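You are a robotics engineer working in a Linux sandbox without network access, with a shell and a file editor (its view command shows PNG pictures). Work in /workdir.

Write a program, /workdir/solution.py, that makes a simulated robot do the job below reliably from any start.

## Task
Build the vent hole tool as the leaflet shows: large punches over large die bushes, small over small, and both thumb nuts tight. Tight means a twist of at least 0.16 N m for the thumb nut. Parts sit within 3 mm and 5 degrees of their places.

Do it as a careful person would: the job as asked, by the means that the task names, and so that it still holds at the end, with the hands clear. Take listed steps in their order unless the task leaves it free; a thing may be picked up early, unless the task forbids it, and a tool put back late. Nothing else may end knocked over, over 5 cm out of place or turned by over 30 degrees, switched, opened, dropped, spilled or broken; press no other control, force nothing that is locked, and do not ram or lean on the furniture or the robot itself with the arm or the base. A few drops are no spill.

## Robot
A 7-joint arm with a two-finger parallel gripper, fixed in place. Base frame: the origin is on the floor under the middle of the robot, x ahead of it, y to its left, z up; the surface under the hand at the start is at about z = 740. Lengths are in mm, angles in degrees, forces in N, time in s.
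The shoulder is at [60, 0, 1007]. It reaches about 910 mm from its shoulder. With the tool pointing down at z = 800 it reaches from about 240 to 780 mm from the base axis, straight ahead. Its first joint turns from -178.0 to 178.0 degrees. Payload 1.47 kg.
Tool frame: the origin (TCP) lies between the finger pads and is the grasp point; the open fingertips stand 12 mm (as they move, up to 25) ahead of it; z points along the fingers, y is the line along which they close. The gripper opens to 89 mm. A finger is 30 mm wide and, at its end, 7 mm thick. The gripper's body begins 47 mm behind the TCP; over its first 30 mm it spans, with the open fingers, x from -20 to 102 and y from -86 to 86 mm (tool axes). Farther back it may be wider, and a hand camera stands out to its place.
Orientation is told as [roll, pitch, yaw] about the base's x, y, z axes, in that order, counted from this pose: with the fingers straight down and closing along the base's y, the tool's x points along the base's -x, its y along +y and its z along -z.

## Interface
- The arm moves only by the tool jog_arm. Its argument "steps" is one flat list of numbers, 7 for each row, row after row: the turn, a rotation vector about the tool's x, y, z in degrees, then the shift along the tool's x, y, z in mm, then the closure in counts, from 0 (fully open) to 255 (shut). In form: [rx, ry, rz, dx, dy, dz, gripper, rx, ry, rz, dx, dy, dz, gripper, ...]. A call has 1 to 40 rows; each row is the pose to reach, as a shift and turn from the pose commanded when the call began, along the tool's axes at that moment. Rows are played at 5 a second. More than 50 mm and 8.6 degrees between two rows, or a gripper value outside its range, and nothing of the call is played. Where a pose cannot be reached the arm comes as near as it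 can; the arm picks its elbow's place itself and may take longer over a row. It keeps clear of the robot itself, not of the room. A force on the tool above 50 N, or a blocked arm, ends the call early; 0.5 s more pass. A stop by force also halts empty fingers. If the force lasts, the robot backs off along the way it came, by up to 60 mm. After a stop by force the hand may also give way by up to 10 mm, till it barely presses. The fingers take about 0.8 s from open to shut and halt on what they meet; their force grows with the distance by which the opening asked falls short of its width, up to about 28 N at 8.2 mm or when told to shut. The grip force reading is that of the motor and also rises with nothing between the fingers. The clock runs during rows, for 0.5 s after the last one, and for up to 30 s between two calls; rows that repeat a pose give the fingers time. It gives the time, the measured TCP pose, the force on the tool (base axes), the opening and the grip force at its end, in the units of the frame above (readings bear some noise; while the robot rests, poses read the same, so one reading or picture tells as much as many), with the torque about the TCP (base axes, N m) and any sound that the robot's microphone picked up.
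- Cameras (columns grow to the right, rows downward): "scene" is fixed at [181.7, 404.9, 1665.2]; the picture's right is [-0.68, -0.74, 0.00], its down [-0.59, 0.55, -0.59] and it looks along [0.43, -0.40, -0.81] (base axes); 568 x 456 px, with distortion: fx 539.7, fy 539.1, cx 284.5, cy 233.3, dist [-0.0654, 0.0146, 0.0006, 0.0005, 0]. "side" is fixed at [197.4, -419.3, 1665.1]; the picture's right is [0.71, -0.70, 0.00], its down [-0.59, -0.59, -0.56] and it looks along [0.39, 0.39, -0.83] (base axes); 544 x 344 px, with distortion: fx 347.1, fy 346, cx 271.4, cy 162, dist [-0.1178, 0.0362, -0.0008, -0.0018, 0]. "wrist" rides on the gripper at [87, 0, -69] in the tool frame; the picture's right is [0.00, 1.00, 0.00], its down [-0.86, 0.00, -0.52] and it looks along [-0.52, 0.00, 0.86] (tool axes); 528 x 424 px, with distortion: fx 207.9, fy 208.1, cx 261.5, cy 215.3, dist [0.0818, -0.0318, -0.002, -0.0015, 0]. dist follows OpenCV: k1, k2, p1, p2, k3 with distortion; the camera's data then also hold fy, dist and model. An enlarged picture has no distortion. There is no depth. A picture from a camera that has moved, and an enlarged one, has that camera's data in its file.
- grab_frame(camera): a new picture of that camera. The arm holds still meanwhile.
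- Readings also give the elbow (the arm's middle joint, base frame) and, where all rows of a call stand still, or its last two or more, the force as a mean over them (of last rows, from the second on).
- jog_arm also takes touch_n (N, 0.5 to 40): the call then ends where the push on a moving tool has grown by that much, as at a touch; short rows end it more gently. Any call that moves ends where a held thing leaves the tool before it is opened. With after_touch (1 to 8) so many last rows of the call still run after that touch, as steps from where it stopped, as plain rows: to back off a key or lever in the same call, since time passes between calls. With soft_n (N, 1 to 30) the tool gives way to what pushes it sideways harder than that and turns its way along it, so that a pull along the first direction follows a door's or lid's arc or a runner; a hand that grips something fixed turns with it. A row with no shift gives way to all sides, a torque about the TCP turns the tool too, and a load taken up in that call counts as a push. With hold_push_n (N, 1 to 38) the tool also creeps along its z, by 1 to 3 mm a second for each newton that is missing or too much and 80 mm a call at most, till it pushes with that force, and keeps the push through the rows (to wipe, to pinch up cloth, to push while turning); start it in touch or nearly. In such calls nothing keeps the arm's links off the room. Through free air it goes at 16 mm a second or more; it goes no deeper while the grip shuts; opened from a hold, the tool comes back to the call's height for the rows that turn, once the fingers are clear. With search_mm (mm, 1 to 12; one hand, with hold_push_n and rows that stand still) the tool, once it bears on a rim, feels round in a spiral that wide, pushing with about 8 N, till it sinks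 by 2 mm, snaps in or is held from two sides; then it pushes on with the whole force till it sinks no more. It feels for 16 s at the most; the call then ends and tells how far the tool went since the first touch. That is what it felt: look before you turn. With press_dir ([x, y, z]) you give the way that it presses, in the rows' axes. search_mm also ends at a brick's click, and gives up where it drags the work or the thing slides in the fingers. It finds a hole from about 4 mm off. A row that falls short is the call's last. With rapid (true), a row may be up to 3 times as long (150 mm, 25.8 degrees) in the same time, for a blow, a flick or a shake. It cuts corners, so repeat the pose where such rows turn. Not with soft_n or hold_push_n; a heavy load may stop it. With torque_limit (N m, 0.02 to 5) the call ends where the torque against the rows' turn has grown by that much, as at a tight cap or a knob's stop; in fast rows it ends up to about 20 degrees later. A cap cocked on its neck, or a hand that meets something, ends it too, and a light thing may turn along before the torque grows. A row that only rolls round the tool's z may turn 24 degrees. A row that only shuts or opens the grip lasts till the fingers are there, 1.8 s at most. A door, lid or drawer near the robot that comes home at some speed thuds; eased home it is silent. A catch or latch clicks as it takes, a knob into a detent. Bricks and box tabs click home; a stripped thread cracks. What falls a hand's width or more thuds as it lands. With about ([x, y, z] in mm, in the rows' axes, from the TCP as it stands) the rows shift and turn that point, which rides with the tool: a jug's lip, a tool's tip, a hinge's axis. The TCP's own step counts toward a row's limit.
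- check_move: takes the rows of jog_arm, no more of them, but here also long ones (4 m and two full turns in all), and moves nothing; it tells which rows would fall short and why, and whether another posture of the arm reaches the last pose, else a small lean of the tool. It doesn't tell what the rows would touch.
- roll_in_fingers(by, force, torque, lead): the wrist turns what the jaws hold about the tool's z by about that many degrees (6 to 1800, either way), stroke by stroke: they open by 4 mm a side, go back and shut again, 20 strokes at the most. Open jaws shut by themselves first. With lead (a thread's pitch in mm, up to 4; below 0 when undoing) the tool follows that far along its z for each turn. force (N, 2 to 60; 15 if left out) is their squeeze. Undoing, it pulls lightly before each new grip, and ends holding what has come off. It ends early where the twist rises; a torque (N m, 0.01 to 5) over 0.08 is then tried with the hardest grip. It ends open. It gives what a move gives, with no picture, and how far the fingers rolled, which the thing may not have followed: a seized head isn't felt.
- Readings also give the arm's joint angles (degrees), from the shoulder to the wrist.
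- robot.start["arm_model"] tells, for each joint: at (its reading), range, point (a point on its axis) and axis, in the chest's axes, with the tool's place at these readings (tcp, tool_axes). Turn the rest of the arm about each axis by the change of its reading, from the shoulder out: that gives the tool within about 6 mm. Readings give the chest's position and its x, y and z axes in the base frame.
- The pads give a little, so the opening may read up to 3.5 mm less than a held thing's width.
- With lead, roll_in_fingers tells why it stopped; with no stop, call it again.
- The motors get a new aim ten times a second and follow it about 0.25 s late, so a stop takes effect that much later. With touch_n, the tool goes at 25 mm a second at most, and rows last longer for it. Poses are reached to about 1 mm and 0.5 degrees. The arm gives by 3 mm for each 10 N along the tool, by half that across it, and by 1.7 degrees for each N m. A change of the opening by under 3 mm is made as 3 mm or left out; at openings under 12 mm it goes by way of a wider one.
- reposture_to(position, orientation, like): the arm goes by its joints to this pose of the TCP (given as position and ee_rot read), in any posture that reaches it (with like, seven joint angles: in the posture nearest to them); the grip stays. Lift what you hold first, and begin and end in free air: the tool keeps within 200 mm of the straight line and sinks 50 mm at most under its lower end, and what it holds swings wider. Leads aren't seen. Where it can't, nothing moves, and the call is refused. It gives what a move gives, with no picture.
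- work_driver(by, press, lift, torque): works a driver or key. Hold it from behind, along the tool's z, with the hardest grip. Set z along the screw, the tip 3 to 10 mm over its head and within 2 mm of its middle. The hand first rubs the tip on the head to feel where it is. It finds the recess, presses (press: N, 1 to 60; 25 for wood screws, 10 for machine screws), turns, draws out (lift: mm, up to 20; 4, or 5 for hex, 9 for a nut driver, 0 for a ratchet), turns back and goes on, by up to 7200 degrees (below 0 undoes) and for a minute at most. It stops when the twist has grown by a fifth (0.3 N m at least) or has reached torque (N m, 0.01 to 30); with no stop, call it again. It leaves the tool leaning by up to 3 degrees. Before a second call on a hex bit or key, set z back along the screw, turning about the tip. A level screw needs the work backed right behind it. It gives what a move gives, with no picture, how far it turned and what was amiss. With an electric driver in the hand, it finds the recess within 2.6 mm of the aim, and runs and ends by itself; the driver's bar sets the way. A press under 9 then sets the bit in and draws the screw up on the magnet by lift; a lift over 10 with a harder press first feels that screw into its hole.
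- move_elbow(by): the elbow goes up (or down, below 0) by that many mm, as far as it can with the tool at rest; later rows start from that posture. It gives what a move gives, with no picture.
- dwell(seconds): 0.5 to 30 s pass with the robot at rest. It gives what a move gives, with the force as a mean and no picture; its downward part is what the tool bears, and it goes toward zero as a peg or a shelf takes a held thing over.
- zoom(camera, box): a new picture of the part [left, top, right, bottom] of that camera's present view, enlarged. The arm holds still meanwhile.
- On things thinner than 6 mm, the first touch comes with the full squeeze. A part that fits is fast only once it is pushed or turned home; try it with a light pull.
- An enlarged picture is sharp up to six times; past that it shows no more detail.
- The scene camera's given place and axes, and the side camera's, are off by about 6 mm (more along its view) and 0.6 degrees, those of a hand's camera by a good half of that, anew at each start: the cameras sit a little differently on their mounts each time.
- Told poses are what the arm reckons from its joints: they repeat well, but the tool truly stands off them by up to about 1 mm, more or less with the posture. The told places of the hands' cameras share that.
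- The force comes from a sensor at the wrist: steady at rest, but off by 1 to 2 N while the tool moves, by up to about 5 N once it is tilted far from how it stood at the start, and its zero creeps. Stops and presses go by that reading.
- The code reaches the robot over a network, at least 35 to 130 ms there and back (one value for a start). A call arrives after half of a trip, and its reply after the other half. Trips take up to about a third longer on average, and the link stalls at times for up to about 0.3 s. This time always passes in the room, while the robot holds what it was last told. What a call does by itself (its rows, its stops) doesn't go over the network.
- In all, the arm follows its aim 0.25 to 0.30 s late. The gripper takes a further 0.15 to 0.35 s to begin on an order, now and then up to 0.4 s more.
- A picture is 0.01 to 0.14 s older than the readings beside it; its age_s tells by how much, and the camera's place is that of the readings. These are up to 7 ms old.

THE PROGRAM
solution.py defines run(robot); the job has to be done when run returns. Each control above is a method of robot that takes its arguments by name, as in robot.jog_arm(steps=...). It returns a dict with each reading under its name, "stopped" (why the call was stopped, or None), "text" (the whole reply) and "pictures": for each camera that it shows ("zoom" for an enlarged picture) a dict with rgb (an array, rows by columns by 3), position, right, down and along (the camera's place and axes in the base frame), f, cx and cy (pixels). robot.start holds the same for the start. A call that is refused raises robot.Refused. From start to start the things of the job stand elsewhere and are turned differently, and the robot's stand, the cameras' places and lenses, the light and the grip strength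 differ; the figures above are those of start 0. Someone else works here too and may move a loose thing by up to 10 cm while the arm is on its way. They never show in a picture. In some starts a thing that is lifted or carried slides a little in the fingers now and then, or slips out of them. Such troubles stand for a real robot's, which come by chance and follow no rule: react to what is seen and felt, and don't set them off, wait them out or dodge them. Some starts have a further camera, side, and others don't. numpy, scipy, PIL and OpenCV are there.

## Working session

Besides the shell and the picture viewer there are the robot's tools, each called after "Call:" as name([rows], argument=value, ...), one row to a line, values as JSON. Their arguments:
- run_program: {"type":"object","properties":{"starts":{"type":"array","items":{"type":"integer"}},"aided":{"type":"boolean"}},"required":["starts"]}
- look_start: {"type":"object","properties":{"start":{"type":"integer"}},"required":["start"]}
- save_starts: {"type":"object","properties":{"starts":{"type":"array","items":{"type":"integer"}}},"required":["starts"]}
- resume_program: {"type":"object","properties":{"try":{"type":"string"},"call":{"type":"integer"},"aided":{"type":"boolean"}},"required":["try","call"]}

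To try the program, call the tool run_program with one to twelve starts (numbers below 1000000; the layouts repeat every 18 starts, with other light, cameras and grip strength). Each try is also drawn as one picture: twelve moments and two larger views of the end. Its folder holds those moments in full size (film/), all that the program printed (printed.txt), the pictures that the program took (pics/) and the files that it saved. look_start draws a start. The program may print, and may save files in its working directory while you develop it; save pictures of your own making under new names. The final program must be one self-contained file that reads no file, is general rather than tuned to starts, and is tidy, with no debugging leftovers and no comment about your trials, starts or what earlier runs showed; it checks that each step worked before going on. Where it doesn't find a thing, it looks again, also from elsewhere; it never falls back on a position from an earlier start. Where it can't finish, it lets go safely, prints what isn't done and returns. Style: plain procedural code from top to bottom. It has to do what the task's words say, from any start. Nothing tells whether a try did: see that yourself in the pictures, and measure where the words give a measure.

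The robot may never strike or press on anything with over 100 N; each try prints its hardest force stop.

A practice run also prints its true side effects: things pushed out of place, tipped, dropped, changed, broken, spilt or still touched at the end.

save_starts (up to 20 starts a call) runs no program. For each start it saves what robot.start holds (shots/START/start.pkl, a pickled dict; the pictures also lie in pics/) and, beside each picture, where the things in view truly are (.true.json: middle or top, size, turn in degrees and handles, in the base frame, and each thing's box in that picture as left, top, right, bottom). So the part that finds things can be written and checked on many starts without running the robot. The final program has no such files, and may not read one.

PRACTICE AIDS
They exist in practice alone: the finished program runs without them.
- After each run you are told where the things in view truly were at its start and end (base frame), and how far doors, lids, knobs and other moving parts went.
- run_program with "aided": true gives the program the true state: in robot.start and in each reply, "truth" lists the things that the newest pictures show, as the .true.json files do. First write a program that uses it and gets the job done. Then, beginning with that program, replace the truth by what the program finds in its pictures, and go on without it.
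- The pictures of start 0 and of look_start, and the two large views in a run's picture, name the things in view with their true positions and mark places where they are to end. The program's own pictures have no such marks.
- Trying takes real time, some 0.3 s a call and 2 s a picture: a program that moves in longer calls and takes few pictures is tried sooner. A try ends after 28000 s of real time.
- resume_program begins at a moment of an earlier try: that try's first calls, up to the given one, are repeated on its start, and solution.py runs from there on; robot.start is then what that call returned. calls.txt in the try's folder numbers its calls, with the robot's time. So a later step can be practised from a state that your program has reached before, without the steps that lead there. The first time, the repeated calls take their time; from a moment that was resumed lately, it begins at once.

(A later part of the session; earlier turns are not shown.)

View /workdir/pics/a.png

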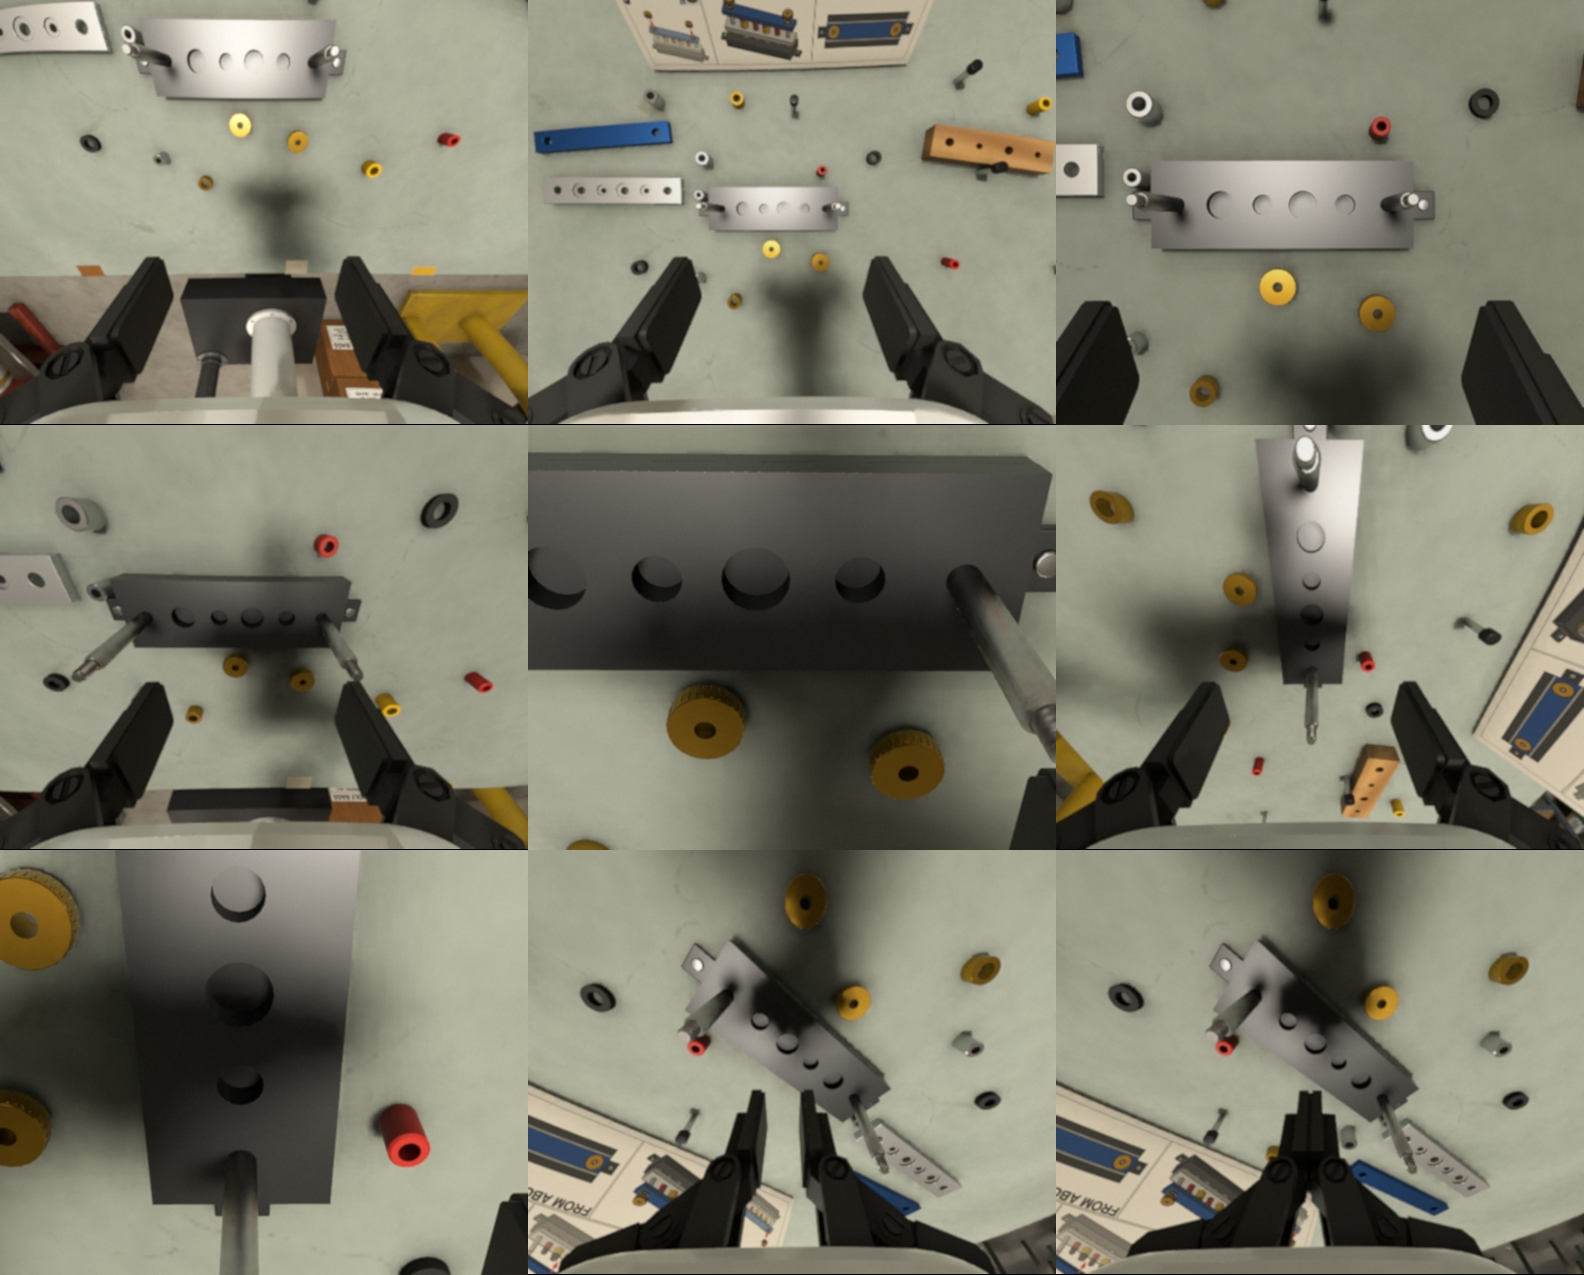

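Call:
save_starts(starts=[18,26,44,33,51])

```text
shots/18: start.pkl, pics/000_scene.true.json, pics/000_wrist.true.json, pics/000_side.true.json
shots/26: start.pkl, pics/000_scene.true.json, pics/000_wrist.true.json, pics/000_side.true.json
shots/44: start.pkl, pics/000_scene.true.json, pics/000_wrist.true.json, pics/000_side.true.json
shots/33: start.pkl, pics/000_scene.true.json, pics/000_wrist.true.json, pics/000_side.true.json
shots/51: start.pkl, pics/000_scene.true.json, pics/000_wrist.true.json, pics/000_side.true.json
```

```bash
cd /workdir && python3 - <<'EOF'
import json,pickle,numpy as np,glob
np.set_printoptions(precision=1,suppress=True,linewidth=200)
for s in (0,18,8,26,44,15,33,51):
    d=pickle.load(open(f'/workdir/shots/{s}/start.pkl','rb'))
    T=json.load(open(f'/workdir/shots/{s}/pics/000_scene.true.json'))['things']
    w=d['pictures']['wrist']
    print(s,d['position'],list(d['pictures']),w['rgb'].shape,w['f'],w['cx'],w['cy'],w['dist'],d['pictures']['scene']['position'],[t['centre'][:2] for t in T[:4]])
EOF
```

```text
0 [403.8, 1.3, 1115.7] ['scene', 'wrist', 'side'] (424, 528, 3) 207.9 261.5 215.3 [ 0.1 -0.  -0.  -0.   0. ] [ 181.7  404.9 1665.2] [[786.0, 241.0], [774.0, -383.0], [821.0, -256.0], [632.0, 170.0]]
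18 [342.3, -136.7, 1119.7] ['scene', 'wrist', 'side'] (424, 528, 3) 207.9 261.5 215.3 [ 0.1 -0.  -0.  -0.   0. ] [ 253.3  462.  1675.7] [[786.0, 241.0], [774.0, -383.0], [821.0, -256.0], [632.0, 170.0]]
8 [344.5, 355.9, 1024.6] ['scene', 'wrist', 'side'] (424, 528, 3) 207.9 261.5 215.3 [ 0.1 -0.  -0.  -0.   0. ] [ -44.1  967.6 1386.5] [[507.0, 307.0], [443.0, 152.0], [635.0, 306.0], [645.0, 398.0]]
26 [295.5, 435.5, 1032.3] ['scene', 'wrist', 'side'] (424, 528, 3) 207.9 261.5 215.3 [ 0.1 -0.  -0.  -0.   0. ] [ 232.8 -307.7 1543.3] [[507.0, 307.0], [443.0, 152.0], [635.0, 306.0], [645.0, 398.0]]
44 [366.4, 344.3, 1026.4] ['scene', 'wrist', 'side'] (424, 528, 3) 207.9 261.5 215.3 [ 0.1 -0.  -0.  -0.   0. ] [  71.6  883.7 1579.4] [[507.0, 307.0], [443.0, 152.0], [635.0, 306.0], [645.0, 398.0]]
15 [435.0, -309.6, 1029.2] ['scene', 'wrist', 'side'] (424, 528, 3) 207.9 261.5 215.3 [ 0.1 -0.  -0.  -0.   0. ] [  57.7  987.4 1781.3] [[639.0, 13.0], [615.0, -116.0], [678.0, -50.0], [565.0, 340.0]]
33 [530.6, 34.1, 1029.9] ['scene', 'wrist', 'side'] (424, 528, 3) 207.9 261.5 215.3 [ 0.1 -0.  -0.  -0.   0. ] [ 151.3 -567.4 1556.4] [[639.0, 13.0], [615.0, -116.0], [678.0, -50.0], [565.0, 340.0]]
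51 [356.8, 77.2, 1101.5] ['scene', 'wrist', 'side'] (424, 528, 3) 207.9 261.5 215.3 [ 0.1 -0.  -0.  -0.   0. ] [  21.9 -440.1 1581.3] [[639.0, 13.0], [615.0, -116.0], [678.0, -50.0], [565.0, 340.0]]
```

```bash
cd /workdir && python3 - <<'EOF'
import pickle,numpy as np
from scipy.spatial.transform import Rotation as Rot
np.set_printoptions(precision=4,suppress=True,linewidth=200)
DOWN = np.diag([-1., 1., -1.])
def pose_of(r):
    return np.array(r["position"], float), Rot.from_euler("xyz", r["ee_rot"], degrees=True).as_matrix() @ DOWN
def show(r,c):
    p,R=pose_of(r)
    C=np.array([c['right'],c['down'],c['along']]).T
    print((R.T@(c['position']-p)).round(2), Rot.from_matrix(R.T@C).as_euler('zyx',degrees=True).round(2), c['f'],c['cx'],c['cy'],c['rgb'].shape)
for l in pickle.load(open('runs/003_start0/log.pkl','rb')): show(l['r'],l['pic'])
print()
for s in (0,1,2,3,4,5,18):
    d=pickle.load(open(f'/workdir/shots/{s}/start.pkl','rb')); show(d,d['pictures']['wrist'])
# FK check
d=pickle.load(open(f'/workdir/shots/0/start.pkl','rb')); m=d['arm_model']
def fk(q):
    R=np.eye(3);t=np.zeros(3)
    for a,p,ax,x in zip(m['at'],m['point'],m['axis'],q):
        ax=np.array(ax)/np.linalg.norm(ax);Ri=Rot.from_rotvec(ax*np.radians(x-a)).as_matrix()
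        t=t+R@(np.array(p)-Ri@p);R=R@Ri
    return R@m['tcp']+t+d['chest position'],R@np.array(m['tool_axes']).T
for l in pickle.load(open('runs/003_start0/log.pkl','rb'))[:8]:
    p,R=fk(l['r']['joint angles']);p0,R0=pose_of(l['r']);print(p-p0,Rot.from_matrix(R0.T@R).as_rotvec(degrees=True))
print(fk([0]*7),fk([0,0,0,90,0,90,0]))
EOF
```

```text
[ 86.18  -0.87 -69.25] [ 90.09 -31.13   0.  ] 207.9 261.5 215.3 (424, 528, 3)
[ 86.    -0.78 -69.5 ] [ 90.08 -31.17  -0.03] 207.9 261.5 215.3 (424, 528, 3)
[ 86.    -0.68 -69.5 ] [ 90.09 -31.14  -0.02] 425.1 258.4 218.2 (425, 528, 3)
[ 86.22  -0.99 -69.01] [ 90.13 -31.24   0.03] 207.9 261.5 215.3 (424, 528, 3)
[ 86.32  -0.99 -69.01] [ 90.14 -31.24   0.04] 628.6 256.1 221.6 (425, 528, 3)
[ 87.69  -0.63 -69.19] [ 90.12 -31.13   0.12] 207.9 261.5 215.3 (424, 528, 3)
[ 87.79  -0.53 -69.19] [ 90.11 -31.13   0.12] 628.6 256.1 221.6 (425, 528, 3)
[ 86.61   1.   -69.25] [ 90.09 -31.05   0.05] 207.9 261.5 215.3 (424, 528, 3)
[ 86.55   1.08 -69.25] [ 90.09 -31.05   0.05] 628.6 256.1 221.6 (425, 528, 3)
[ 86.55   1.08 -69.25] [ 90.09 -31.05   0.06] 207.9 261.5 215.3 (424, 528, 3)
[ 86.55   1.08 -69.25] [ 90.1  -31.05   0.06] 207.9 261.5 215.3 (424, 528, 3)
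[ 86.55   1.08 -69.25] [ 90.09 -31.05   0.06] 207.9 261.5 215.3 (424, 528, 3)

[ 87.24   0.72 -69.19] [ 90.06 -31.13   0.05] 207.9 261.5 215.3 (424, 528, 3)
[ 87.58  -0.65 -68.95] [ 89.92 -31.08   0.01] 207.9 261.5 215.3 (424, 528, 3)
[ 86.3   1.1 -69.4] [ 90.02 -31.12  -0.03] 207.9 261.5 215.3 (424, 528, 3)
[ 87.     0.63 -69.2 ] [ 89.9  -31.05  -0.06] 207.9 261.5 215.3 (424, 528, 3)
[ 86.7   0.8 -69.4] [ 89.89 -31.1   -0.07] 207.9 261.5 215.3 (424, 528, 3)
[ 86.88   0.97 -69.35] [ 90.1  -31.07   0.07] 207.9 261.5 215.3 (424, 528, 3)
[ 86.52   0.6  -69.65] [ 89.9  -31.06   0.02] 207.9 261.5 215.3 (424, 528, 3)
[ 0.0331 -0.7336 -0.174 ] [-0.0795 -0.0062  0.0338]
[-0.2834  0.1605  0.0424] [-0.0145 -0.0136  0.0366]
[-0.2834  0.1605  0.0424] [-0.0145 -0.0136  0.0366]
[ 0.2092 -0.1789 -0.1214] [-0.0263 -0.0509  0.0541]
[ 0.2092 -0.1789 -0.1214] [-0.0263 -0.0509  0.0541]
[-0.1619 -0.08    0.2733] [ 0.0336 -0.0387 -0.0149]
[-0.1619 -0.08    0.2733] [ 0.0336 -0.0387 -0.0149]
[ 0.1875 -0.8774  0.0985] [0.0544 0.0826 0.0903]
(array([ -41.1051,   -0.0727, 1889.2328]), array([[-1.    , -0.0001,  0.    ],
       [ 0.0001, -1.    , -0.0001],
       [ 0.    , -0.0001,  1.    ]])) (array([ 530.9048,   -0.1129, 1130.7969]), array([[ 1.    , -0.0001, -0.    ],
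       [-0.0001, -1.    , -0.    ],
       [-0.    ,  0.    , -1.    ]]))
```

```bash
mkdir -p /workdir/dev && cd /workdir && cat > dev/lib0.py <<'EOF'
import os, time, pickle
import numpy as np
from scipy.spatial.transform import Rotation as Rot
np.set_printoptions(precision=2, suppress=True, linewidth=200)
DOWN = np.diag([-1., 1., -1.])
MOUNT_P = np.array([86.9, 0, -69.2])
MOUNT_R = Rot.from_euler("zyx", [90, -31.1, 0], degrees=True).as_matrix()
S = {}
LOG = []
def pose_of(r):
    return np.array(r["position"], float), Rot.from_euler("xyz", r["ee_rot"], degrees=True).as_matrix() @ DOWN
def tool(yaw, tilt=0):
    c, s = np.cos(np.radians(yaw)), np.sin(np.radians(yaw))
    R = np.array([[c, s, 0], [s, -c, 0], [0, 0, -1.]])
    return R @ Rot.from_euler("y", tilt, degrees=True).as_matrix()
def euler(R):
    return Rot.from_matrix(R @ DOWN.T).as_euler("xyz", degrees=True).tolist()
def goto(robot, p, R, grip, step=45, hold=0, quiet=False, **kw):
    p0, R0 = pose_of(S["r"])
    d = R0.T @ (np.array(p, float) - p0)
    w = Rot.from_matrix(R0.T @ R).as_rotvec(degrees=True)
    n = max(1, int(np.ceil(max(np.linalg.norm(d) / step, np.linalg.norm(w) / 8.4))))
    rows = []
    for k in list(range(1, n + 1)) + [n] * hold:
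        rows += [*(w * k / n), *(d * k / n), grip]
    t = time.time()
    S["r"] = r = robot.jog_arm(steps=[float(v) for v in rows], **kw)
    p1, R1 = pose_of(r)
    if not quiet:
        print("goto", np.round(p, 1), "err", np.round(p1 - p, 2), np.round(Rot.from_matrix(R.T @ R1).as_rotvec(degrees=True), 2), r["joint angles"], r["stopped"], r["ft_force"], r["finger_gap"], "real", round(time.time() - t, 2), r["time"])
    return r
def repost(robot, p, R):
    az = np.degrees(np.arctan2(p[1], p[0] - 60))
    yaw = np.degrees(np.arctan2(R[1, 0], R[0, 0]))
    S["r"] = r = robot.reposture_to(position=[float(v) for v in p], orientation=euler(R), like=[az, 10, 0, 100, 0, 70, (az - yaw + 180) % 360 - 180])
    print("repost", r["position"], r["joint angles"], r["time"])
def view_pose(pt, yaw, tilt, dist):
    R = tool(yaw, tilt)
    return np.array(pt) - dist * (R @ MOUNT_R[:, 2]) - R @ MOUNT_P, R
def shoot(robot, pt, zoom, tag=""):
    p, R = pose_of(S["r"])
    q = MOUNT_R.T @ (R.T @ (np.array(pt) - p) - MOUNT_P)
    x, y = q[:2] / q[2]
    r2 = x * x + y * y
    k = 1 + 0.0818 * r2 - 0.0318 * r2 * r2
    u, v = 261.5 + 207.9 * x * k, 215.3 + 208.1 * y * k
    w, h = 264 / zoom, 212 / zoom
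    u, v = np.clip(u, w, 528 - w), np.clip(v, h, 424 - h)
    r = robot.zoom(camera="wrist", box=[int(round(a)) for a in (u - w, v - h, u + w, v + h)])
    LOG.append(dict(pic=r["pictures"]["zoom"], r={k: v for k, v in S["r"].items() if k != "pictures"}, tag=tag, pt=np.array(pt)))
    return LOG[-1]
def save():
    pickle.dump(LOG, open("log.pkl", "wb"))
EOF
cat > solution.py <<'EOF'
import sys
sys.path.insert(0, "/workdir/dev")
from lib0 import *
def run(robot):
    S["r"] = robot.start
    T = robot.start["truth"]
    B = np.array([612, 38, 770.])
    repost(robot, [500, 30, 1000], tool(0, 0))
    for yaw, tilt, d in [(0, 31, 300), (0, 0, 300), (0, -15, 300), (50, 0, 300), (95, 0, 300), (95, 25, 300), (0, 10, 300), (-50, 0, 300), (-95, 0, 300), (-95, 25, 300)]:
        p, R = view_pose(B, yaw, tilt, d)
        goto(robot, p, R, 0)
        shoot(robot, B, 2.6, "base")
        if (yaw, tilt) in [(0, 31), (0, -15), (95, 0), (-95, 0)]:
            for dy in (-85, 85):
                shoot(robot, B + [0, dy, 45], 5.5, "post")
            for dy in (-35, 35):
                shoot(robot, B + [0, dy, -10], 6, "pocket")
    goto(robot, [520, 30, 1000], tool(0, 0), 0)
    for i in (6, 9, 7, 10, 8, 5, 15, 12, 13):
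        t = T[i]
        c = np.array(t["centre"])
        az = np.degrees(np.arctan2(c[1], c[0] - 60))
        for yaw, tilt in [(az, 25), (az, -10)]:
            p, R = view_pose(c, yaw, tilt, 250)
            goto(robot, p, R, 0)
            shoot(robot, c, 6 if i not in (12, 13) else 2.3, t["name"])
    for name, c in (("nut", [560, 30, 746]), ("spacer", [465, 100, 747])):
        for yaw, tilt in [(0, 25), (0, -10)]:
            p, R = view_pose(c, yaw, tilt, 260)
            goto(robot, p, R, 0)
            shoot(robot, c, 6, name)
    save()
EOF
```

```text
(no output)
```

Call:
run_program(starts=[0], aided=true)

```text
start 0: the program ran to its end; ended at 76 s after 82 calls; force stops 0; side effects: none; picture: runs/005_start0/film.png
truly, at the start (base frame, mm): large die bush middle [786.0, 241.0, 751.0], turned 44.0 degrees; large spring sleeve middle [774.0, -383.0, 751.0], turned 3.0 degrees; large punch middle [821.0, -256.0, 760.0], turned 44.0 degrees; small die bush middle [632.0, 170.0, 751.0], turned -53.0 degrees; small spring sleeve middle [673.0, -30.0, 751.0], turned -71.0 degrees; small punch middle [775.0, 17.0, 760.0], turned -143.0 degrees; large die bush middle [691.0, 165.0, 751.0], turned -173.0 degrees; large spring sleeve middle [480.0, -144.0, 751.0], turned 90.0 degrees; large punch middle [670.0, -294.0, 760.0], turned -79.0 degrees; small die bush middle [496.0, 174.0, 751.0], turned -178.0 degrees; small spring sleeve middle [520.0, -239.0, 751.0], turned 44.0 degrees; small punch middle [510.0, -421.0, 760.0], turned 151.0 degrees; punch guide middle [639.0, 308.0, 746.0], turned -90.0 degrees; striker bar middle [726.0, 326.0, 745.0], turned -84.0 degrees; brass spacer middle [790.0, 110.0, 747.0], turned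 129.0 degrees; buffer ring middle [696.0, -119.0, 744.0], turned -151.0 degrees
truly, at the end (base frame, mm): large die bush middle [786.0, 241.0, 751.0], turned 44.0 degrees; large spring sleeve middle [774.0, -383.0, 751.0], turned 3.0 degrees; large punch middle [821.0, -256.0, 760.0], turned 44.0 degrees; small die bush middle [632.0, 170.0, 751.0], turned -53.0 degrees; small spring sleeve middle [673.0, -30.0, 751.0], turned -71.0 degrees; small punch middle [775.0, 17.0, 760.0], turned -143.0 degrees; large die bush middle [691.0, 165.0, 751.0], turned -173.0 degrees; large spring sleeve middle [480.0, -144.0, 751.0], turned 90.0 degrees; large punch middle [670.0, -294.0, 760.0], turned -79.0 degrees; small die bush middle [496.0, 174.0, 751.0], turned -178.0 degrees; small spring sleeve middle [520.0, -239.0, 751.0], turned 44.0 degrees; small punch middle [510.0, -421.0, 760.0], turned 151.0 degrees; punch guide middle [639.0, 308.0, 746.0], turned -90.0 degrees; striker bar middle [726.0, 326.0, 745.0], turned -84.0 degrees; brass spacer middle [790.0, 110.0, 747.0], turned 129.0 degrees; buffer ring middle [696.0, -119.0, 744.0], turned -151.0 degrees
 real 1.66 40.6
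goto [ 499.6 -228.4  900.1] err [-0.94  0.42 -0.04] [-0.18 -0.1  -0.05] [-2.1, -2.6, -25.7, 141.9, -4.3, 15.6, 3.3] None [0.2, 0.1, 0.7] 88.9 real 1.38 42.4
goto [ 579.2 -269.8  886.3] err [0.67 0.07 1.47] [-0.09  0.2   0.04] [-11.2, 36.6, -22.5, 80.0, 12.9, 75.9, -7.6] None [0.0, -0.3, 0.5] 88.9 real 1.33 44.0
goto [ 649.3 -284.   909.1] err [ 0.07  0.14 -0.64] [ 0.17 -0.2   0.06] [-6.6, 25.3, -20.9, 104.5, 17.5, 27.7, -11.8] None [0.3, 0.0, 0.6] 88.9 real 1.27 45.7
goto [ 730.1 -323.   895.3] err [-27.53  13.18   4.47] [ 0.11 11.9   0.16] [-19.1, 61.0, -19.9, 36.7, 17.7, 82.1, -5.1] None [-0.1, 0.0, 0.3] 88.9 real 1.8 48.0
goto [752.1  16.5 909.1] err [-0.86 -1.35 -0.44] [ 0.02  0.   -0.03] [12.5, 31.1, -13.2, 94.4, 12.3, 30.6, -7.9] None [0.7, -0.3, 0.3] 88.9 real 2.5 51.0
goto [841.7  18.6 895.3] err [-43.03  -0.39   6.97] [-0.01 16.8  -0.34] [4.5, 64.9, -11.5, 29.4, 10.7, 79.5, -2.9] None [0.2, -0.3, 0.2] 88.9 real 2.43 53.1
goto [ 673.4 -114.8  893.1] err [-0.74  0.68  0.56] [ 0.06 -0.1   0.09] [8.6, 21.0, -19.7, 113.3, 16.0, 22.5, -11.2] None [0.0, -0.2, 0.2] 88.9 real 1.78 55.2
goto [ 761.6 -131.3  879.3] err [-16.71   3.08   2.57] [-0.19  6.6   0.11] [-6.4, 66.1, -16.2, 28.4, 14.4, 89.8, -3.3] None [0.3, 0.1, -0.2] 88.9 real 1.75 56.9
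goto [618.7 297.2 895.1] err [ 1.36 -0.92 -0.04] [0.07 0.1  0.28] [34.8, 21.5, -7.2, 111.2, 6.4, 22.5, -4.4] None [0.2, -0.1, 0.4] 88.9 real 3.13 60.6
goto [697.9 339.3 881.3] err [-20.53  -8.85   2.97] [-0.01  8.3  -0.09] [30.2, 61.2, -6.1, 36.7, 5.3, 84.0, -1.5] None [0.0, 0.3, 0.0] 88.9 real 2.44 63.1
goto [705.4 315.9 894.1] err [0.31 0.19 0.16] [-0.07  0.1  -0.29] [33.1, 37.1, -8.8, 86.7, 9.1, 31.7, -5.8] None [0.3, 0.2, 0.4] 88.9 real 1.5 65.3
goto [786.  355.3 880.3] err [-46.65 -23.25   6.87] [ 0.   20.1  -0.02] [28.3, 65.9, -8.0, 30.8, 7.7, 73.4, -2.0] None [-0.1, 0.1, 0.1] 88.9 real 1.56 66.8
goto [538.1  30.  905.1] err [-0.82 -0.1   0.61] [ 0.06 -0.2   0.09] [27.0, -6.5, -24.1, 144.4, -12.3, 17.1, 13.5] None [0.7, 0.0, 0.6] 88.9 real 3.29 69.7
goto [633.3  30.  888.9] err [0.48 0.8  0.13] [-0.1  0.1  0. ] [21.8, 34.7, -25.4, 83.6, 14.4, 75.1, -5.8] None [0.2, -0.3, 0.0] 88.9 real 1.89 71.4
goto [443.1 100.  906.1] err [ 1.28 -0.3   0.81] [0.07 0.   0.27] [29.3, -22.8, -15.6, 157.9, -31.6, 22.6, 40.9] None [0.4, 0.2, 0.1] 88.9 real 1.68 73.9
goto [538.3 100.  889.9] err [-1.52 -0.4   0.43] [-0.2 -0.  -0. ] [35.6, 17.0, -26.9, 108.9, 9.8, 66.2, 4.2] None [-0.1, 0.3, 0.0] 88.9 real 2.76 76.4
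```

```bash
cd /workdir && cat > dev/show.py <<'EOF'
import sys,pickle
import numpy as np, cv2
def sheet(ims,out,cols=3,scale=1.0,labels=None):
    ims=[cv2.resize(np.ascontiguousarray(i),None,fx=scale,fy=scale,interpolation=cv2.INTER_AREA if scale<1 else cv2.INTER_CUBIC) if scale!=1 else np.ascontiguousarray(i).copy() for i in ims]
    W=max(i.shape[1] for i in ims);H=max(i.shape[0] for i in ims)
    rows=(len(ims)+cols-1)//cols
    M=np.zeros((rows*H,cols*W,3),np.uint8)
    for k,i in enumerate(ims):
        if labels: cv2.putText(i,str(labels[k]),(3,14),cv2.FONT_HERSHEY_SIMPLEX,0.5,(255,0,255),1,cv2.LINE_AA)
        M[(k//cols)*H:(k//cols)*H+i.shape[0],(k%cols)*W:(k%cols)*W+i.shape[1]]=i
    cv2.imwrite(out,M[:,:,::-1])
EOF
python3 - <<'EOF'
import sys,pickle
sys.path.insert(0,'/workdir/dev')
from show import *
L=pickle.load(open('/workdir/runs/005_start0/log.pkl','rb'))
print([(i,l['tag']) for i,l in enumerate(L)])
idx=[0,1,3,5,6,7,8,12,14]
sheet([L[i]['pic']['rgb'] for i in idx],'/workdir/pics/a.png',3,1.0,idx)
idx=list(range(26,len(L)))
sheet([L[i]['pic']['rgb'][62:362,64:464] if L[i]['pic']['f']>900 else cv2.resize(L[i]['pic']['rgb'],(400,300)) for i in idx],'/workdir/pics/b.png',6,0.7,idx)
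EOF
```

```text
[(0, 'base'), (1, 'post'), (2, 'post'), (3, 'pocket'), (4, 'pocket'), (5, 'base'), (6, 'base'), (7, 'post'), (8, 'post'), (9, 'pocket'), (10, 'pocket'), (11, 'base'), (12, 'base'), (13, 'post'), (14, 'post'), (15, 'pocket'), (16, 'pocket'), (17, 'base'), (18, 'base'), (19, 'base'), (20, 'base'), (21, 'post'), (22, 'post'), (23, 'pocket'), (24, 'pocket'), (25, 'base'), (26, 'large die bush'), (27, 'large die bush'), (28, 'small die bush'), (29, 'small die bush'), (30, 'large spring sleeve'), (31, 'large spring sleeve'), (32, 'small spring sleeve'), (33, 'small spring sleeve'), (34, 'large punch'), (35, 'large punch'), (36, 'small punch'), (37, 'small punch'), (38, 'buffer ring'), (39, 'buffer ring'), (40, 'punch guide'), (41, 'punch guide'), (42, 'striker bar'), (43, 'striker bar'), (44, 'nut'), (45, 'nut'), (46, 'spacer'), (47, 'spacer')]
```

View /workdir/pics/a.png

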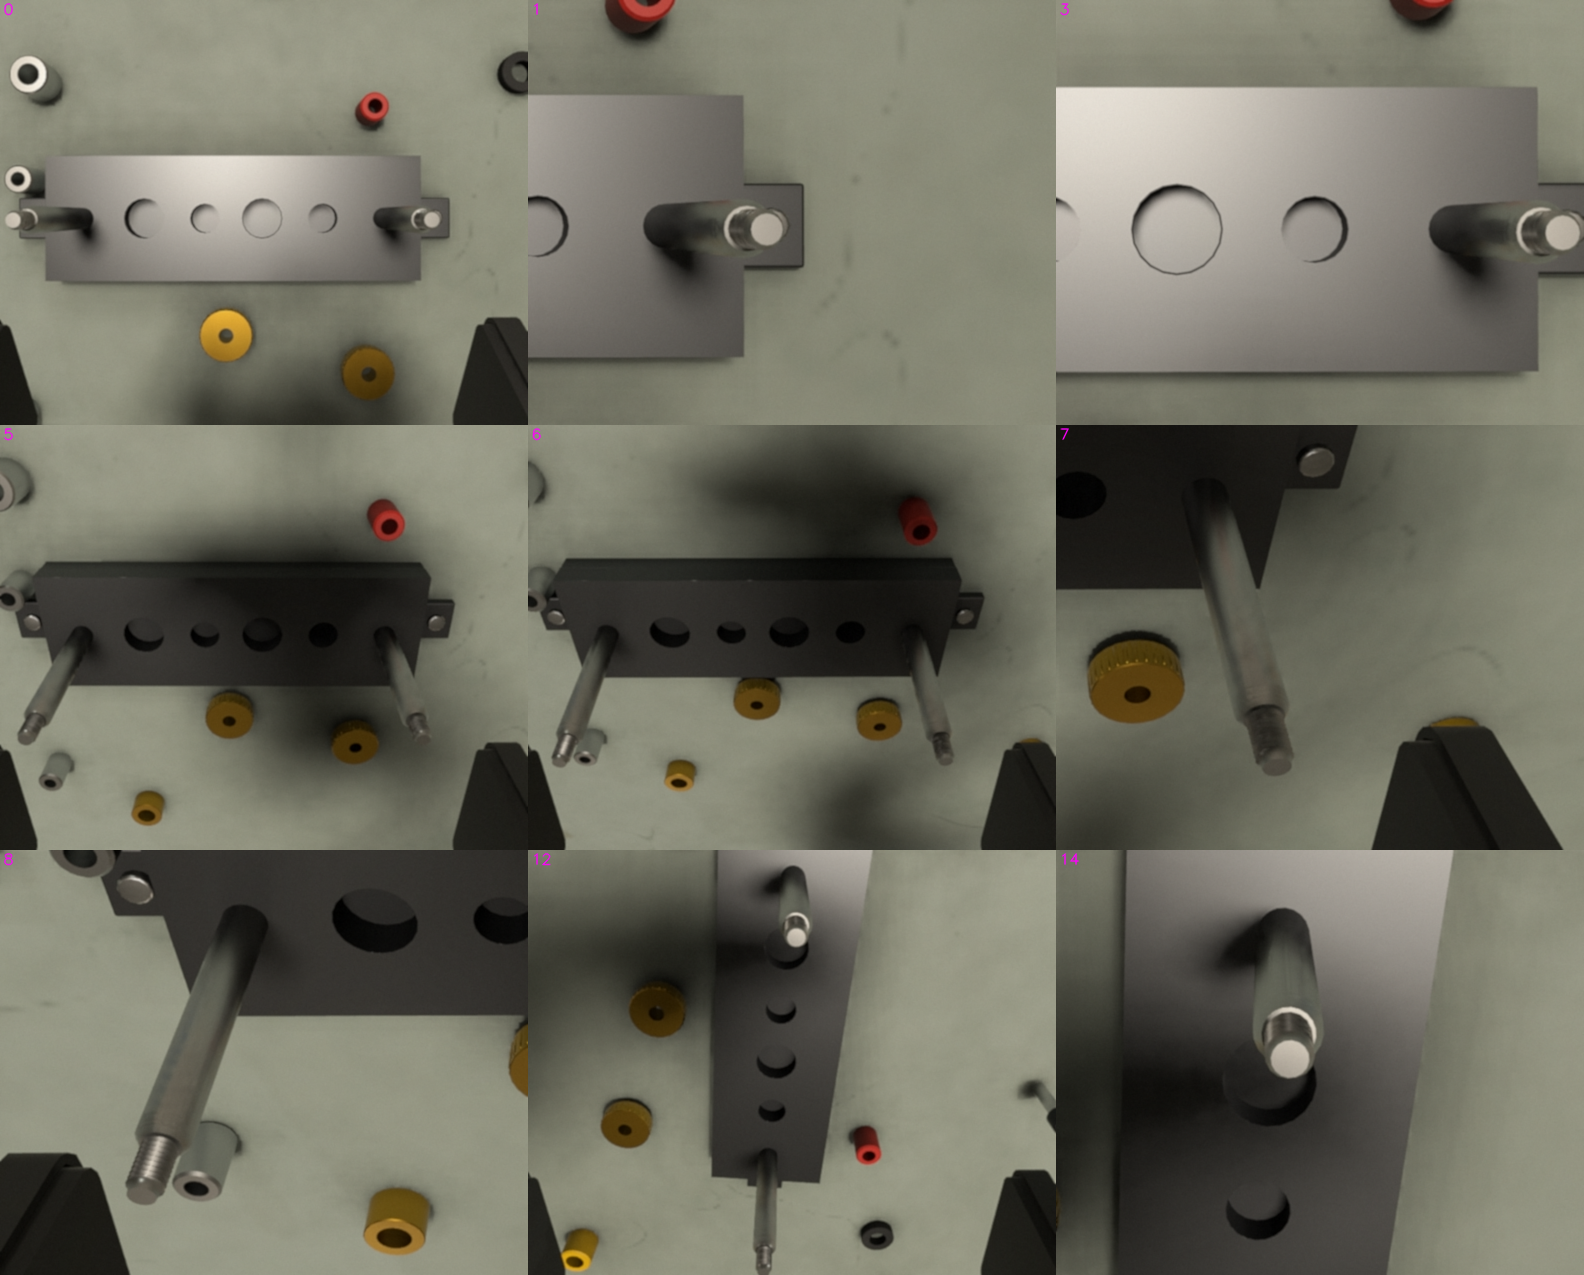

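View /workdir/pics/b.png

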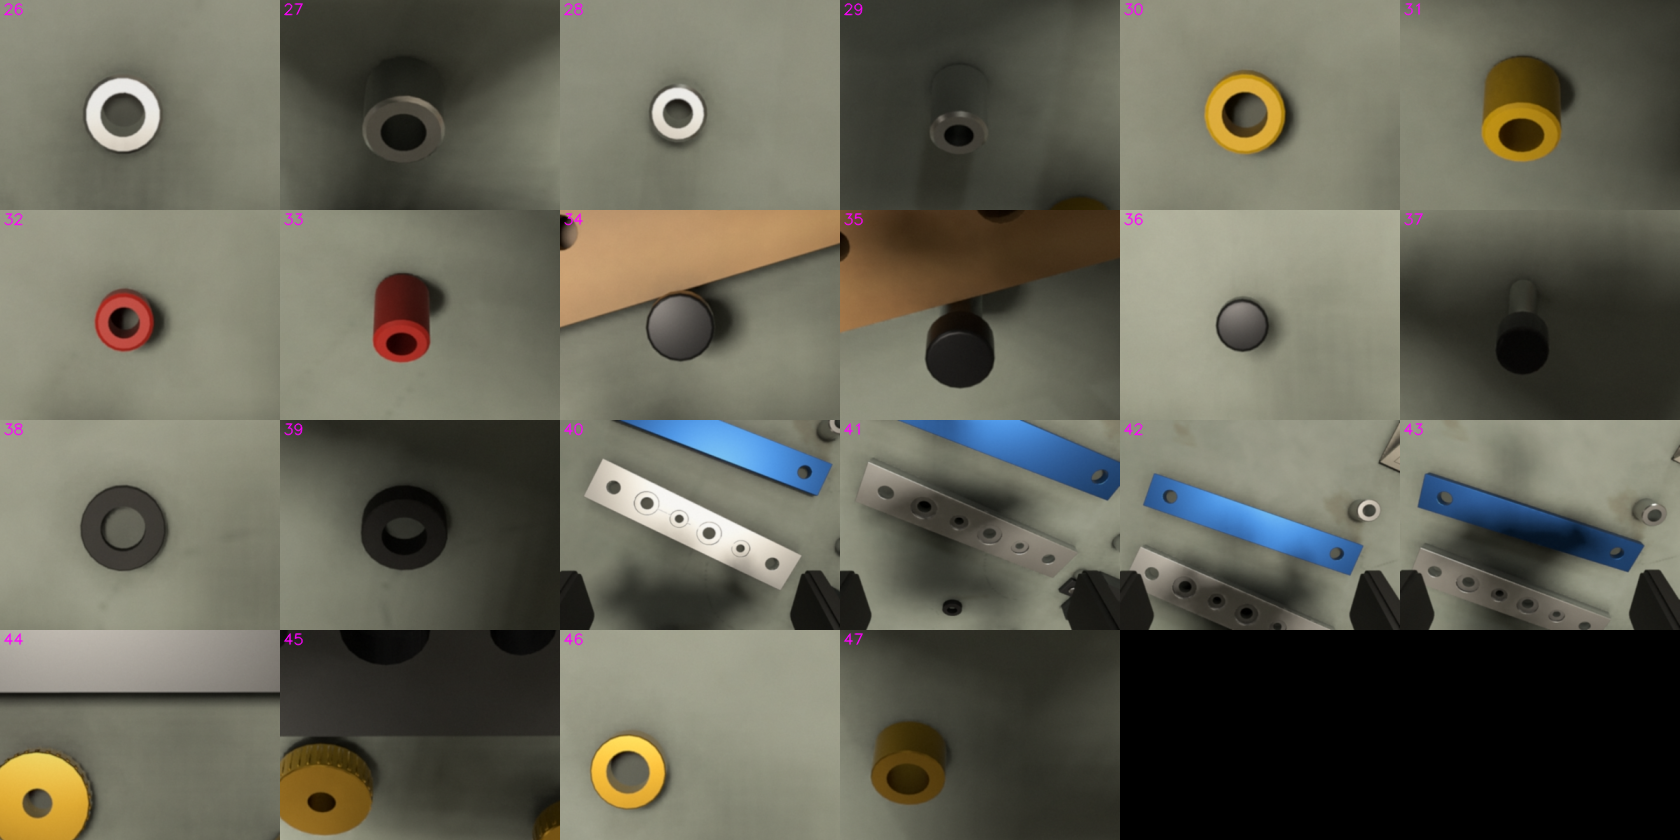

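```bash
cd /workdir && cat > dev/meas.py <<'EOF'
import sys,pickle
sys.path.insert(0,'/workdir/dev')
import numpy as np, cv2
from scipy.optimize import least_squares
from lib0 import *
from show import sheet
def mkcam(l,src='cam'):
    c=l['pic']
    if src=='cam':
        R=np.array([c['right'],c['down'],c['along']],float).T; U,_,V=np.linalg.svd(R); R=U@V; p=np.array(c['position'],float)
    else:
        p,R=pose_of(l['r']); p=p+R@MOUNT_P; R=R@MOUNT_R
    return dict(rgb=c['rgb'],img=cv2.GaussianBlur(c['rgb'].astype(np.float32),(0,0),0.7),p0=p,R0=R,f=c['f'],c=np.array([c['cx'],c['cy']]))
def campose(cam,he):
    return cam['p0']+cam['R0']@he[:3], cam['R0']@Rot.from_rotvec(np.radians(he[3:6])).as_matrix()
def proj(cam,he,P):
    p,R=campose(cam,he); q=(P-p)@R
    return q[:,:2]/q[:,2:]*cam['f']+cam['c']
def search(cam,uv,n,k):
    t=np.arange(-k-1,k+1.01,0.5)
    X=(uv[:,None,:]+t[None,:,None]*n[:,None,:]).astype(np.float32)
    pr=cv2.remap(cam['img'],X[...,0],X[...,1],cv2.INTER_LINEAR,borderMode=cv2.BORDER_REPLICATE)
    g=np.linalg.norm(pr[:,2:]-pr[:,:-2],axis=2)/(pr.mean((1,2))[:,None]+15)
    t=t[1:-1]
    pk=(g[:,1:-1]>=g[:,:-2])&(g[:,1:-1]>=g[:,2:])
    sc=np.minimum(g[:,1:-1],0.25)*pk*np.exp(-0.5*(t[1:-1]/(k*0.8))**2)
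    j=sc.argmax(1)+1; i=np.arange(len(uv))
    a,b,c=g[i,j-1],g[i,j],g[i,j+1]
    d=t[j]+0.5*0.5*(a-c)/np.minimum(a-2*b+c,-1e-6)*(sc.max(1)>0)
    h,w=cam['img'].shape[:2]
    ok=(uv[:,0]>3)&(uv[:,0]<w-4)&(uv[:,1]>3)&(uv[:,1]<h-4)&(sc.max(1)>0)
    return d,np.clip((b-0.03)/0.1,0,1)*ok
def circle(c,r,n=48,a0=0,a1=2*np.pi):
    a=a0+(a1-a0)*(np.arange(n)+.5)/n
    return np.array(c)+r*np.c_[np.cos(a),np.sin(a),0*a], np.c_[-np.sin(a),np.cos(a),0*a]
def line(a,b,n=20):
    a=np.array(a,float);b=np.array(b,float);t=(np.arange(n)+.5)/n
    return a+t[:,None]*(b-a), np.tile((b-a)/np.linalg.norm(b-a),(n,1))
def sil(c,r,z0,z1,eye,n=10):
    d=eye[:2]-np.array(c[:2]);a=np.arctan2(d[1],d[0]);h=np.arccos(min(r/np.linalg.norm(d),1))
    return [line([c[0]+r*np.cos(a+s*h),c[1]+r*np.sin(a+s*h),z0],[c[0]+r*np.cos(a+s*h),c[1]+r*np.sin(a+s*h),z1],n) for s in (-1,1)]
def near(c,r,eye,n=20,sign=1):
    d=sign*(eye[:2]-np.array(c[:2]));a=np.arctan2(d[1],d[0])
    return circle(c,r,n,a-1.3,a+1.3)
def fit(cams,model,par,free,ks=(8,5,3,2,2),he=np.zeros(6),fhe=False,verbose=True):
    par=dict(par)
    def pts(par,cam,he):
        f=model(par,campose(cam,he)[0]); return np.vstack([a for a,b in f]),np.vstack([b for a,b in f])
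    for k in ks:
        obs=[]
        for cam in cams:
            P,T=pts(par,cam,he);uv=proj(cam,he,P);t=proj(cam,he,P+0.1*T)-uv;t/=np.linalg.norm(t,axis=1)[:,None]+1e-9
            n=np.c_[-t[:,1],t[:,0]];d,w=search(cam,uv,n,k*max(1,cam['f']/800))
            obs.append((uv+d[:,None]*n,n,w))
        def res(x):
            q=dict(par);q.update(zip(free,x));h=x[len(free):] if fhe else he
            return np.concatenate([w*((proj(cam,h,pts(q,cam,h)[0])-e)*n).sum(1)*600/cam['f'] for cam,(e,n,w) in zip(cams,obs)])
        x0=[par[k_] for k_ in free]+(list(he) if fhe else [])
        s=least_squares(res,x0,loss='cauchy',f_scale=max(k/6,0.25),max_nfev=8)
        par.update(zip(free,s.x))
        if fhe: he=s.x[len(free):]
    r=np.abs(s.fun[s.fun!=0])
    if verbose: print({k:round(float(v),2) for k,v in par.items()},'he',np.round(he,2),'med',np.median(r).round(3))
    return par,he
def draw(cam,model,par,he,s=1):
    im=cv2.resize(cam['rgb'],None,fx=s,fy=s,interpolation=cv2.INTER_CUBIC)
    for a,b in model(par,campose(cam,he)[0]):
        for u in proj(cam,he,a):
            if np.abs(u).max()<5000: cv2.circle(im,tuple(int(round(((v+.5)*s-.5)*16)) for v in u),10,(0,255,255),-1,cv2.LINE_AA,4)
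    return im
def base(q,eye):
    c,s=np.cos(np.radians(q['yaw'])),np.sin(np.radians(q['yaw']))
    W=lambda a,b,z:np.array([q['x']+a*c-b*s,q['y']+a*s+b*c,z])
    l,w,z=q['L']/2,q['W']/2,q['z']
    C=[W(-l,-w,z),W(l,-w,z),W(l,w,z),W(-l,w,z)]
    f=[line(C[i],C[(i+1)%4],40 if i%2==0 else 16) for i in range(4)]
    for i in range(4):
        f.append(circle(W(q['p%d'%i],0,z),q['rL'] if i%2 else q['rS'],32))
        f.append(near(W(q['p%d'%i],0,z-q['dep']),q['rL'] if i%2 else q['rS'],eye,10,-1))
    for sg in (-1,1):
        f+=sil(W(sg*q['post'],0,0),q['rp'],z+10,q['zs']-2,eye,20)
        f+=sil(W(sg*q['post'],0,0),q['rt'],q['zs']+2,q['zt']-2,eye,5)
        f.append(circle(W(sg*q['post'],0,q['zt']),q['rtt'],20))
        f.append(near(W(sg*q['post'],0,q['zs']),q['rs'],eye,14))
    return f
if __name__=='__main__':
    L=pickle.load(open('/workdir/runs/005_start0/log.pkl','rb'))
    cams=[mkcam(l) for l in L[:26]]
    par=dict(x=610,y=47,yaw=90,L=210,W=70,z=760,p0=-50,p1=-16,p2=16,p3=50,rL=11.3,rS=8.3,dep=12,post=82,rp=6,zs=835,zt=850,rt=4,rtt=3.3,rs=5.5)
    sheet([draw(cams[i],base,par,np.zeros(6)) for i in (0,6,12,7)],'/workdir/pics/a.png',2)
EOF
python3 dev/meas.py
```

```text
(no output)
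```

View /workdir/pics/a.png

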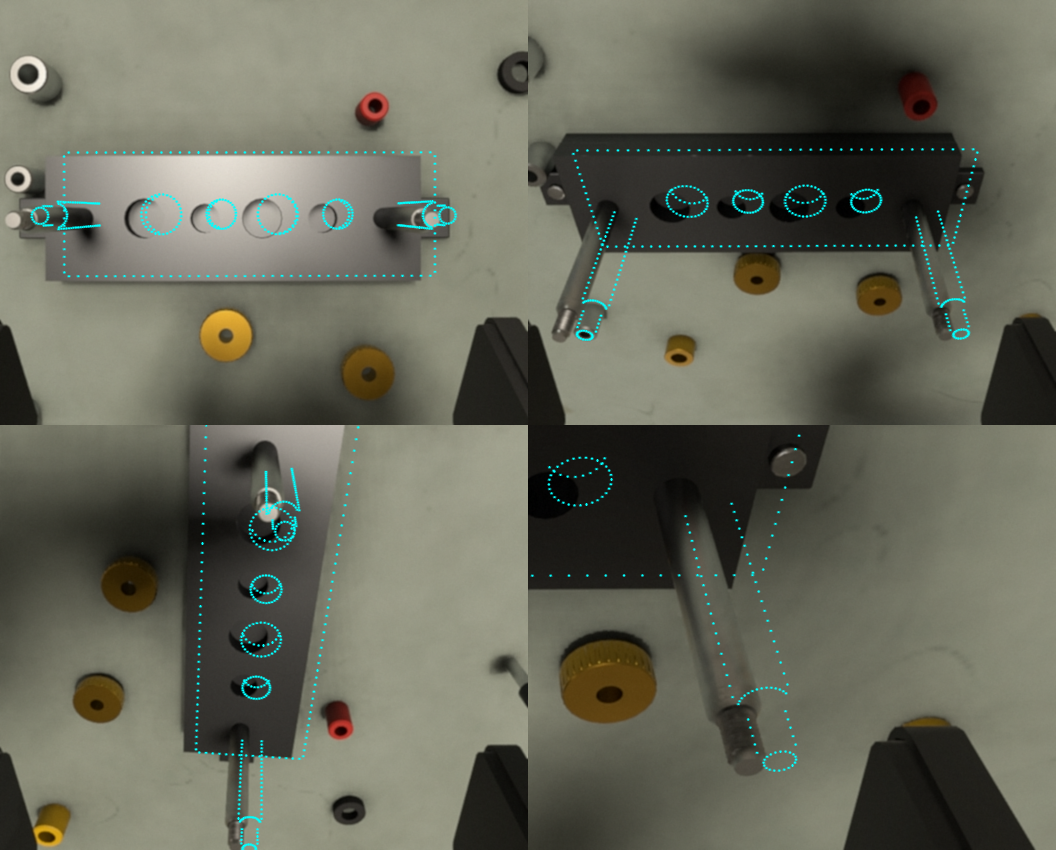

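```bash
cd /workdir && cat > dev/m1.py <<'EOF'
from meas import *
L=pickle.load(open('/workdir/runs/005_start0/log.pkl','rb'))
for src in ('tool','cam'):
    cams=[mkcam(l,src) for l in L[:26]]
    par=dict(x=605,y=54,yaw=90,L=210,W=70,z=760,p0=-50,p1=-16,p2=16,p3=50,rL=11.3,rS=8.3,dep=12,post=85,rp=6,zs=835,zt=850,rt=4,rtt=3.3,rs=5.5)
    par,he=fit([c for c in cams if c['f']<700],base,par,['x','y','yaw','z','post','zs','zt'],ks=(12,8,5),fhe=True)
    par,he=fit(cams,base,par,list(par),ks=(5,3,2,2),fhe=True,he=he)
pickle.dump(he,open('he0.pkl','wb'))
sheet([draw(cams[i],base,par,he) for i in (0,6,14,8)],'/workdir/pics/a.png',2)
EOF
cd dev && time python3 m1.py
```

```text
{'x': 609.13, 'y': 49.95, 'yaw': 90.03, 'L': 210.0, 'W': 70.0, 'z': 761.73, 'p0': -50.0, 'p1': -16.0, 'p2': 16.0, 'p3': 50.0, 'rL': 11.3, 'rS': 8.3, 'dep': 12.0, 'post': 84.2, 'rp': 6.0, 'zs': 837.67, 'zt': 848.05, 'rt': 4.0, 'rtt': 3.3, 'rs': 5.5} he [2.98 0.4  1.77 0.17 0.41 0.02] med 0.467
{'x': 608.61, 'y': 53.11, 'yaw': 89.91, 'L': 264.06, 'W': 88.03, 'z': 759.14, 'p0': -62.87, 'p1': -20.12, 'p2': 20.08, 'p3': 62.83, 'rL': 13.91, 'rS': 10.15, 'dep': 14.33, 'post': 105.73, 'rp': 7.44, 'zs': 852.58, 'zt': 868.46, 'rt': 4.92, 'rtt': 3.81, 'rs': 5.91} he [  4.07   0.31 -74.09   0.2    0.35   0.11] med 0.265
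{'x': 608.19, 'y': 50.75, 'yaw': 89.92, 'L': 210.0, 'W': 70.0, 'z': 762.42, 'p0': -50.0, 'p1': -16.0, 'p2': 16.0, 'p3': 50.0, 'rL': 11.3, 'rS': 8.3, 'dep': 12.0, 'post': 84.23, 'rp': 6.0, 'zs': 838.0, 'zt': 848.57, 'rt': 4.0, 'rtt': 3.3, 'rs': 5.5} he [3.2  0.25 1.31 0.12 0.41 0.05] med 0.407
{'x': 608.44, 'y': 49.63, 'yaw': 90.13, 'L': 190.67, 'W': 63.58, 'z': 763.23, 'p0': -45.46, 'p1': -14.55, 'p2': 14.42, 'p3': 45.33, 'rL': 10.04, 'rS': 7.35, 'dep': 10.27, 'post': 76.36, 'rp': 5.37, 'zs': 830.59, 'zt': 842.17, 'rt': 3.59, 'rtt': 2.69, 'rs': 4.24} he [ 2.6   0.67 28.82  0.23  0.47 -0.13] med 0.252
real	0m30.540s
user	0m39.069s
sys	0m0.254s
```

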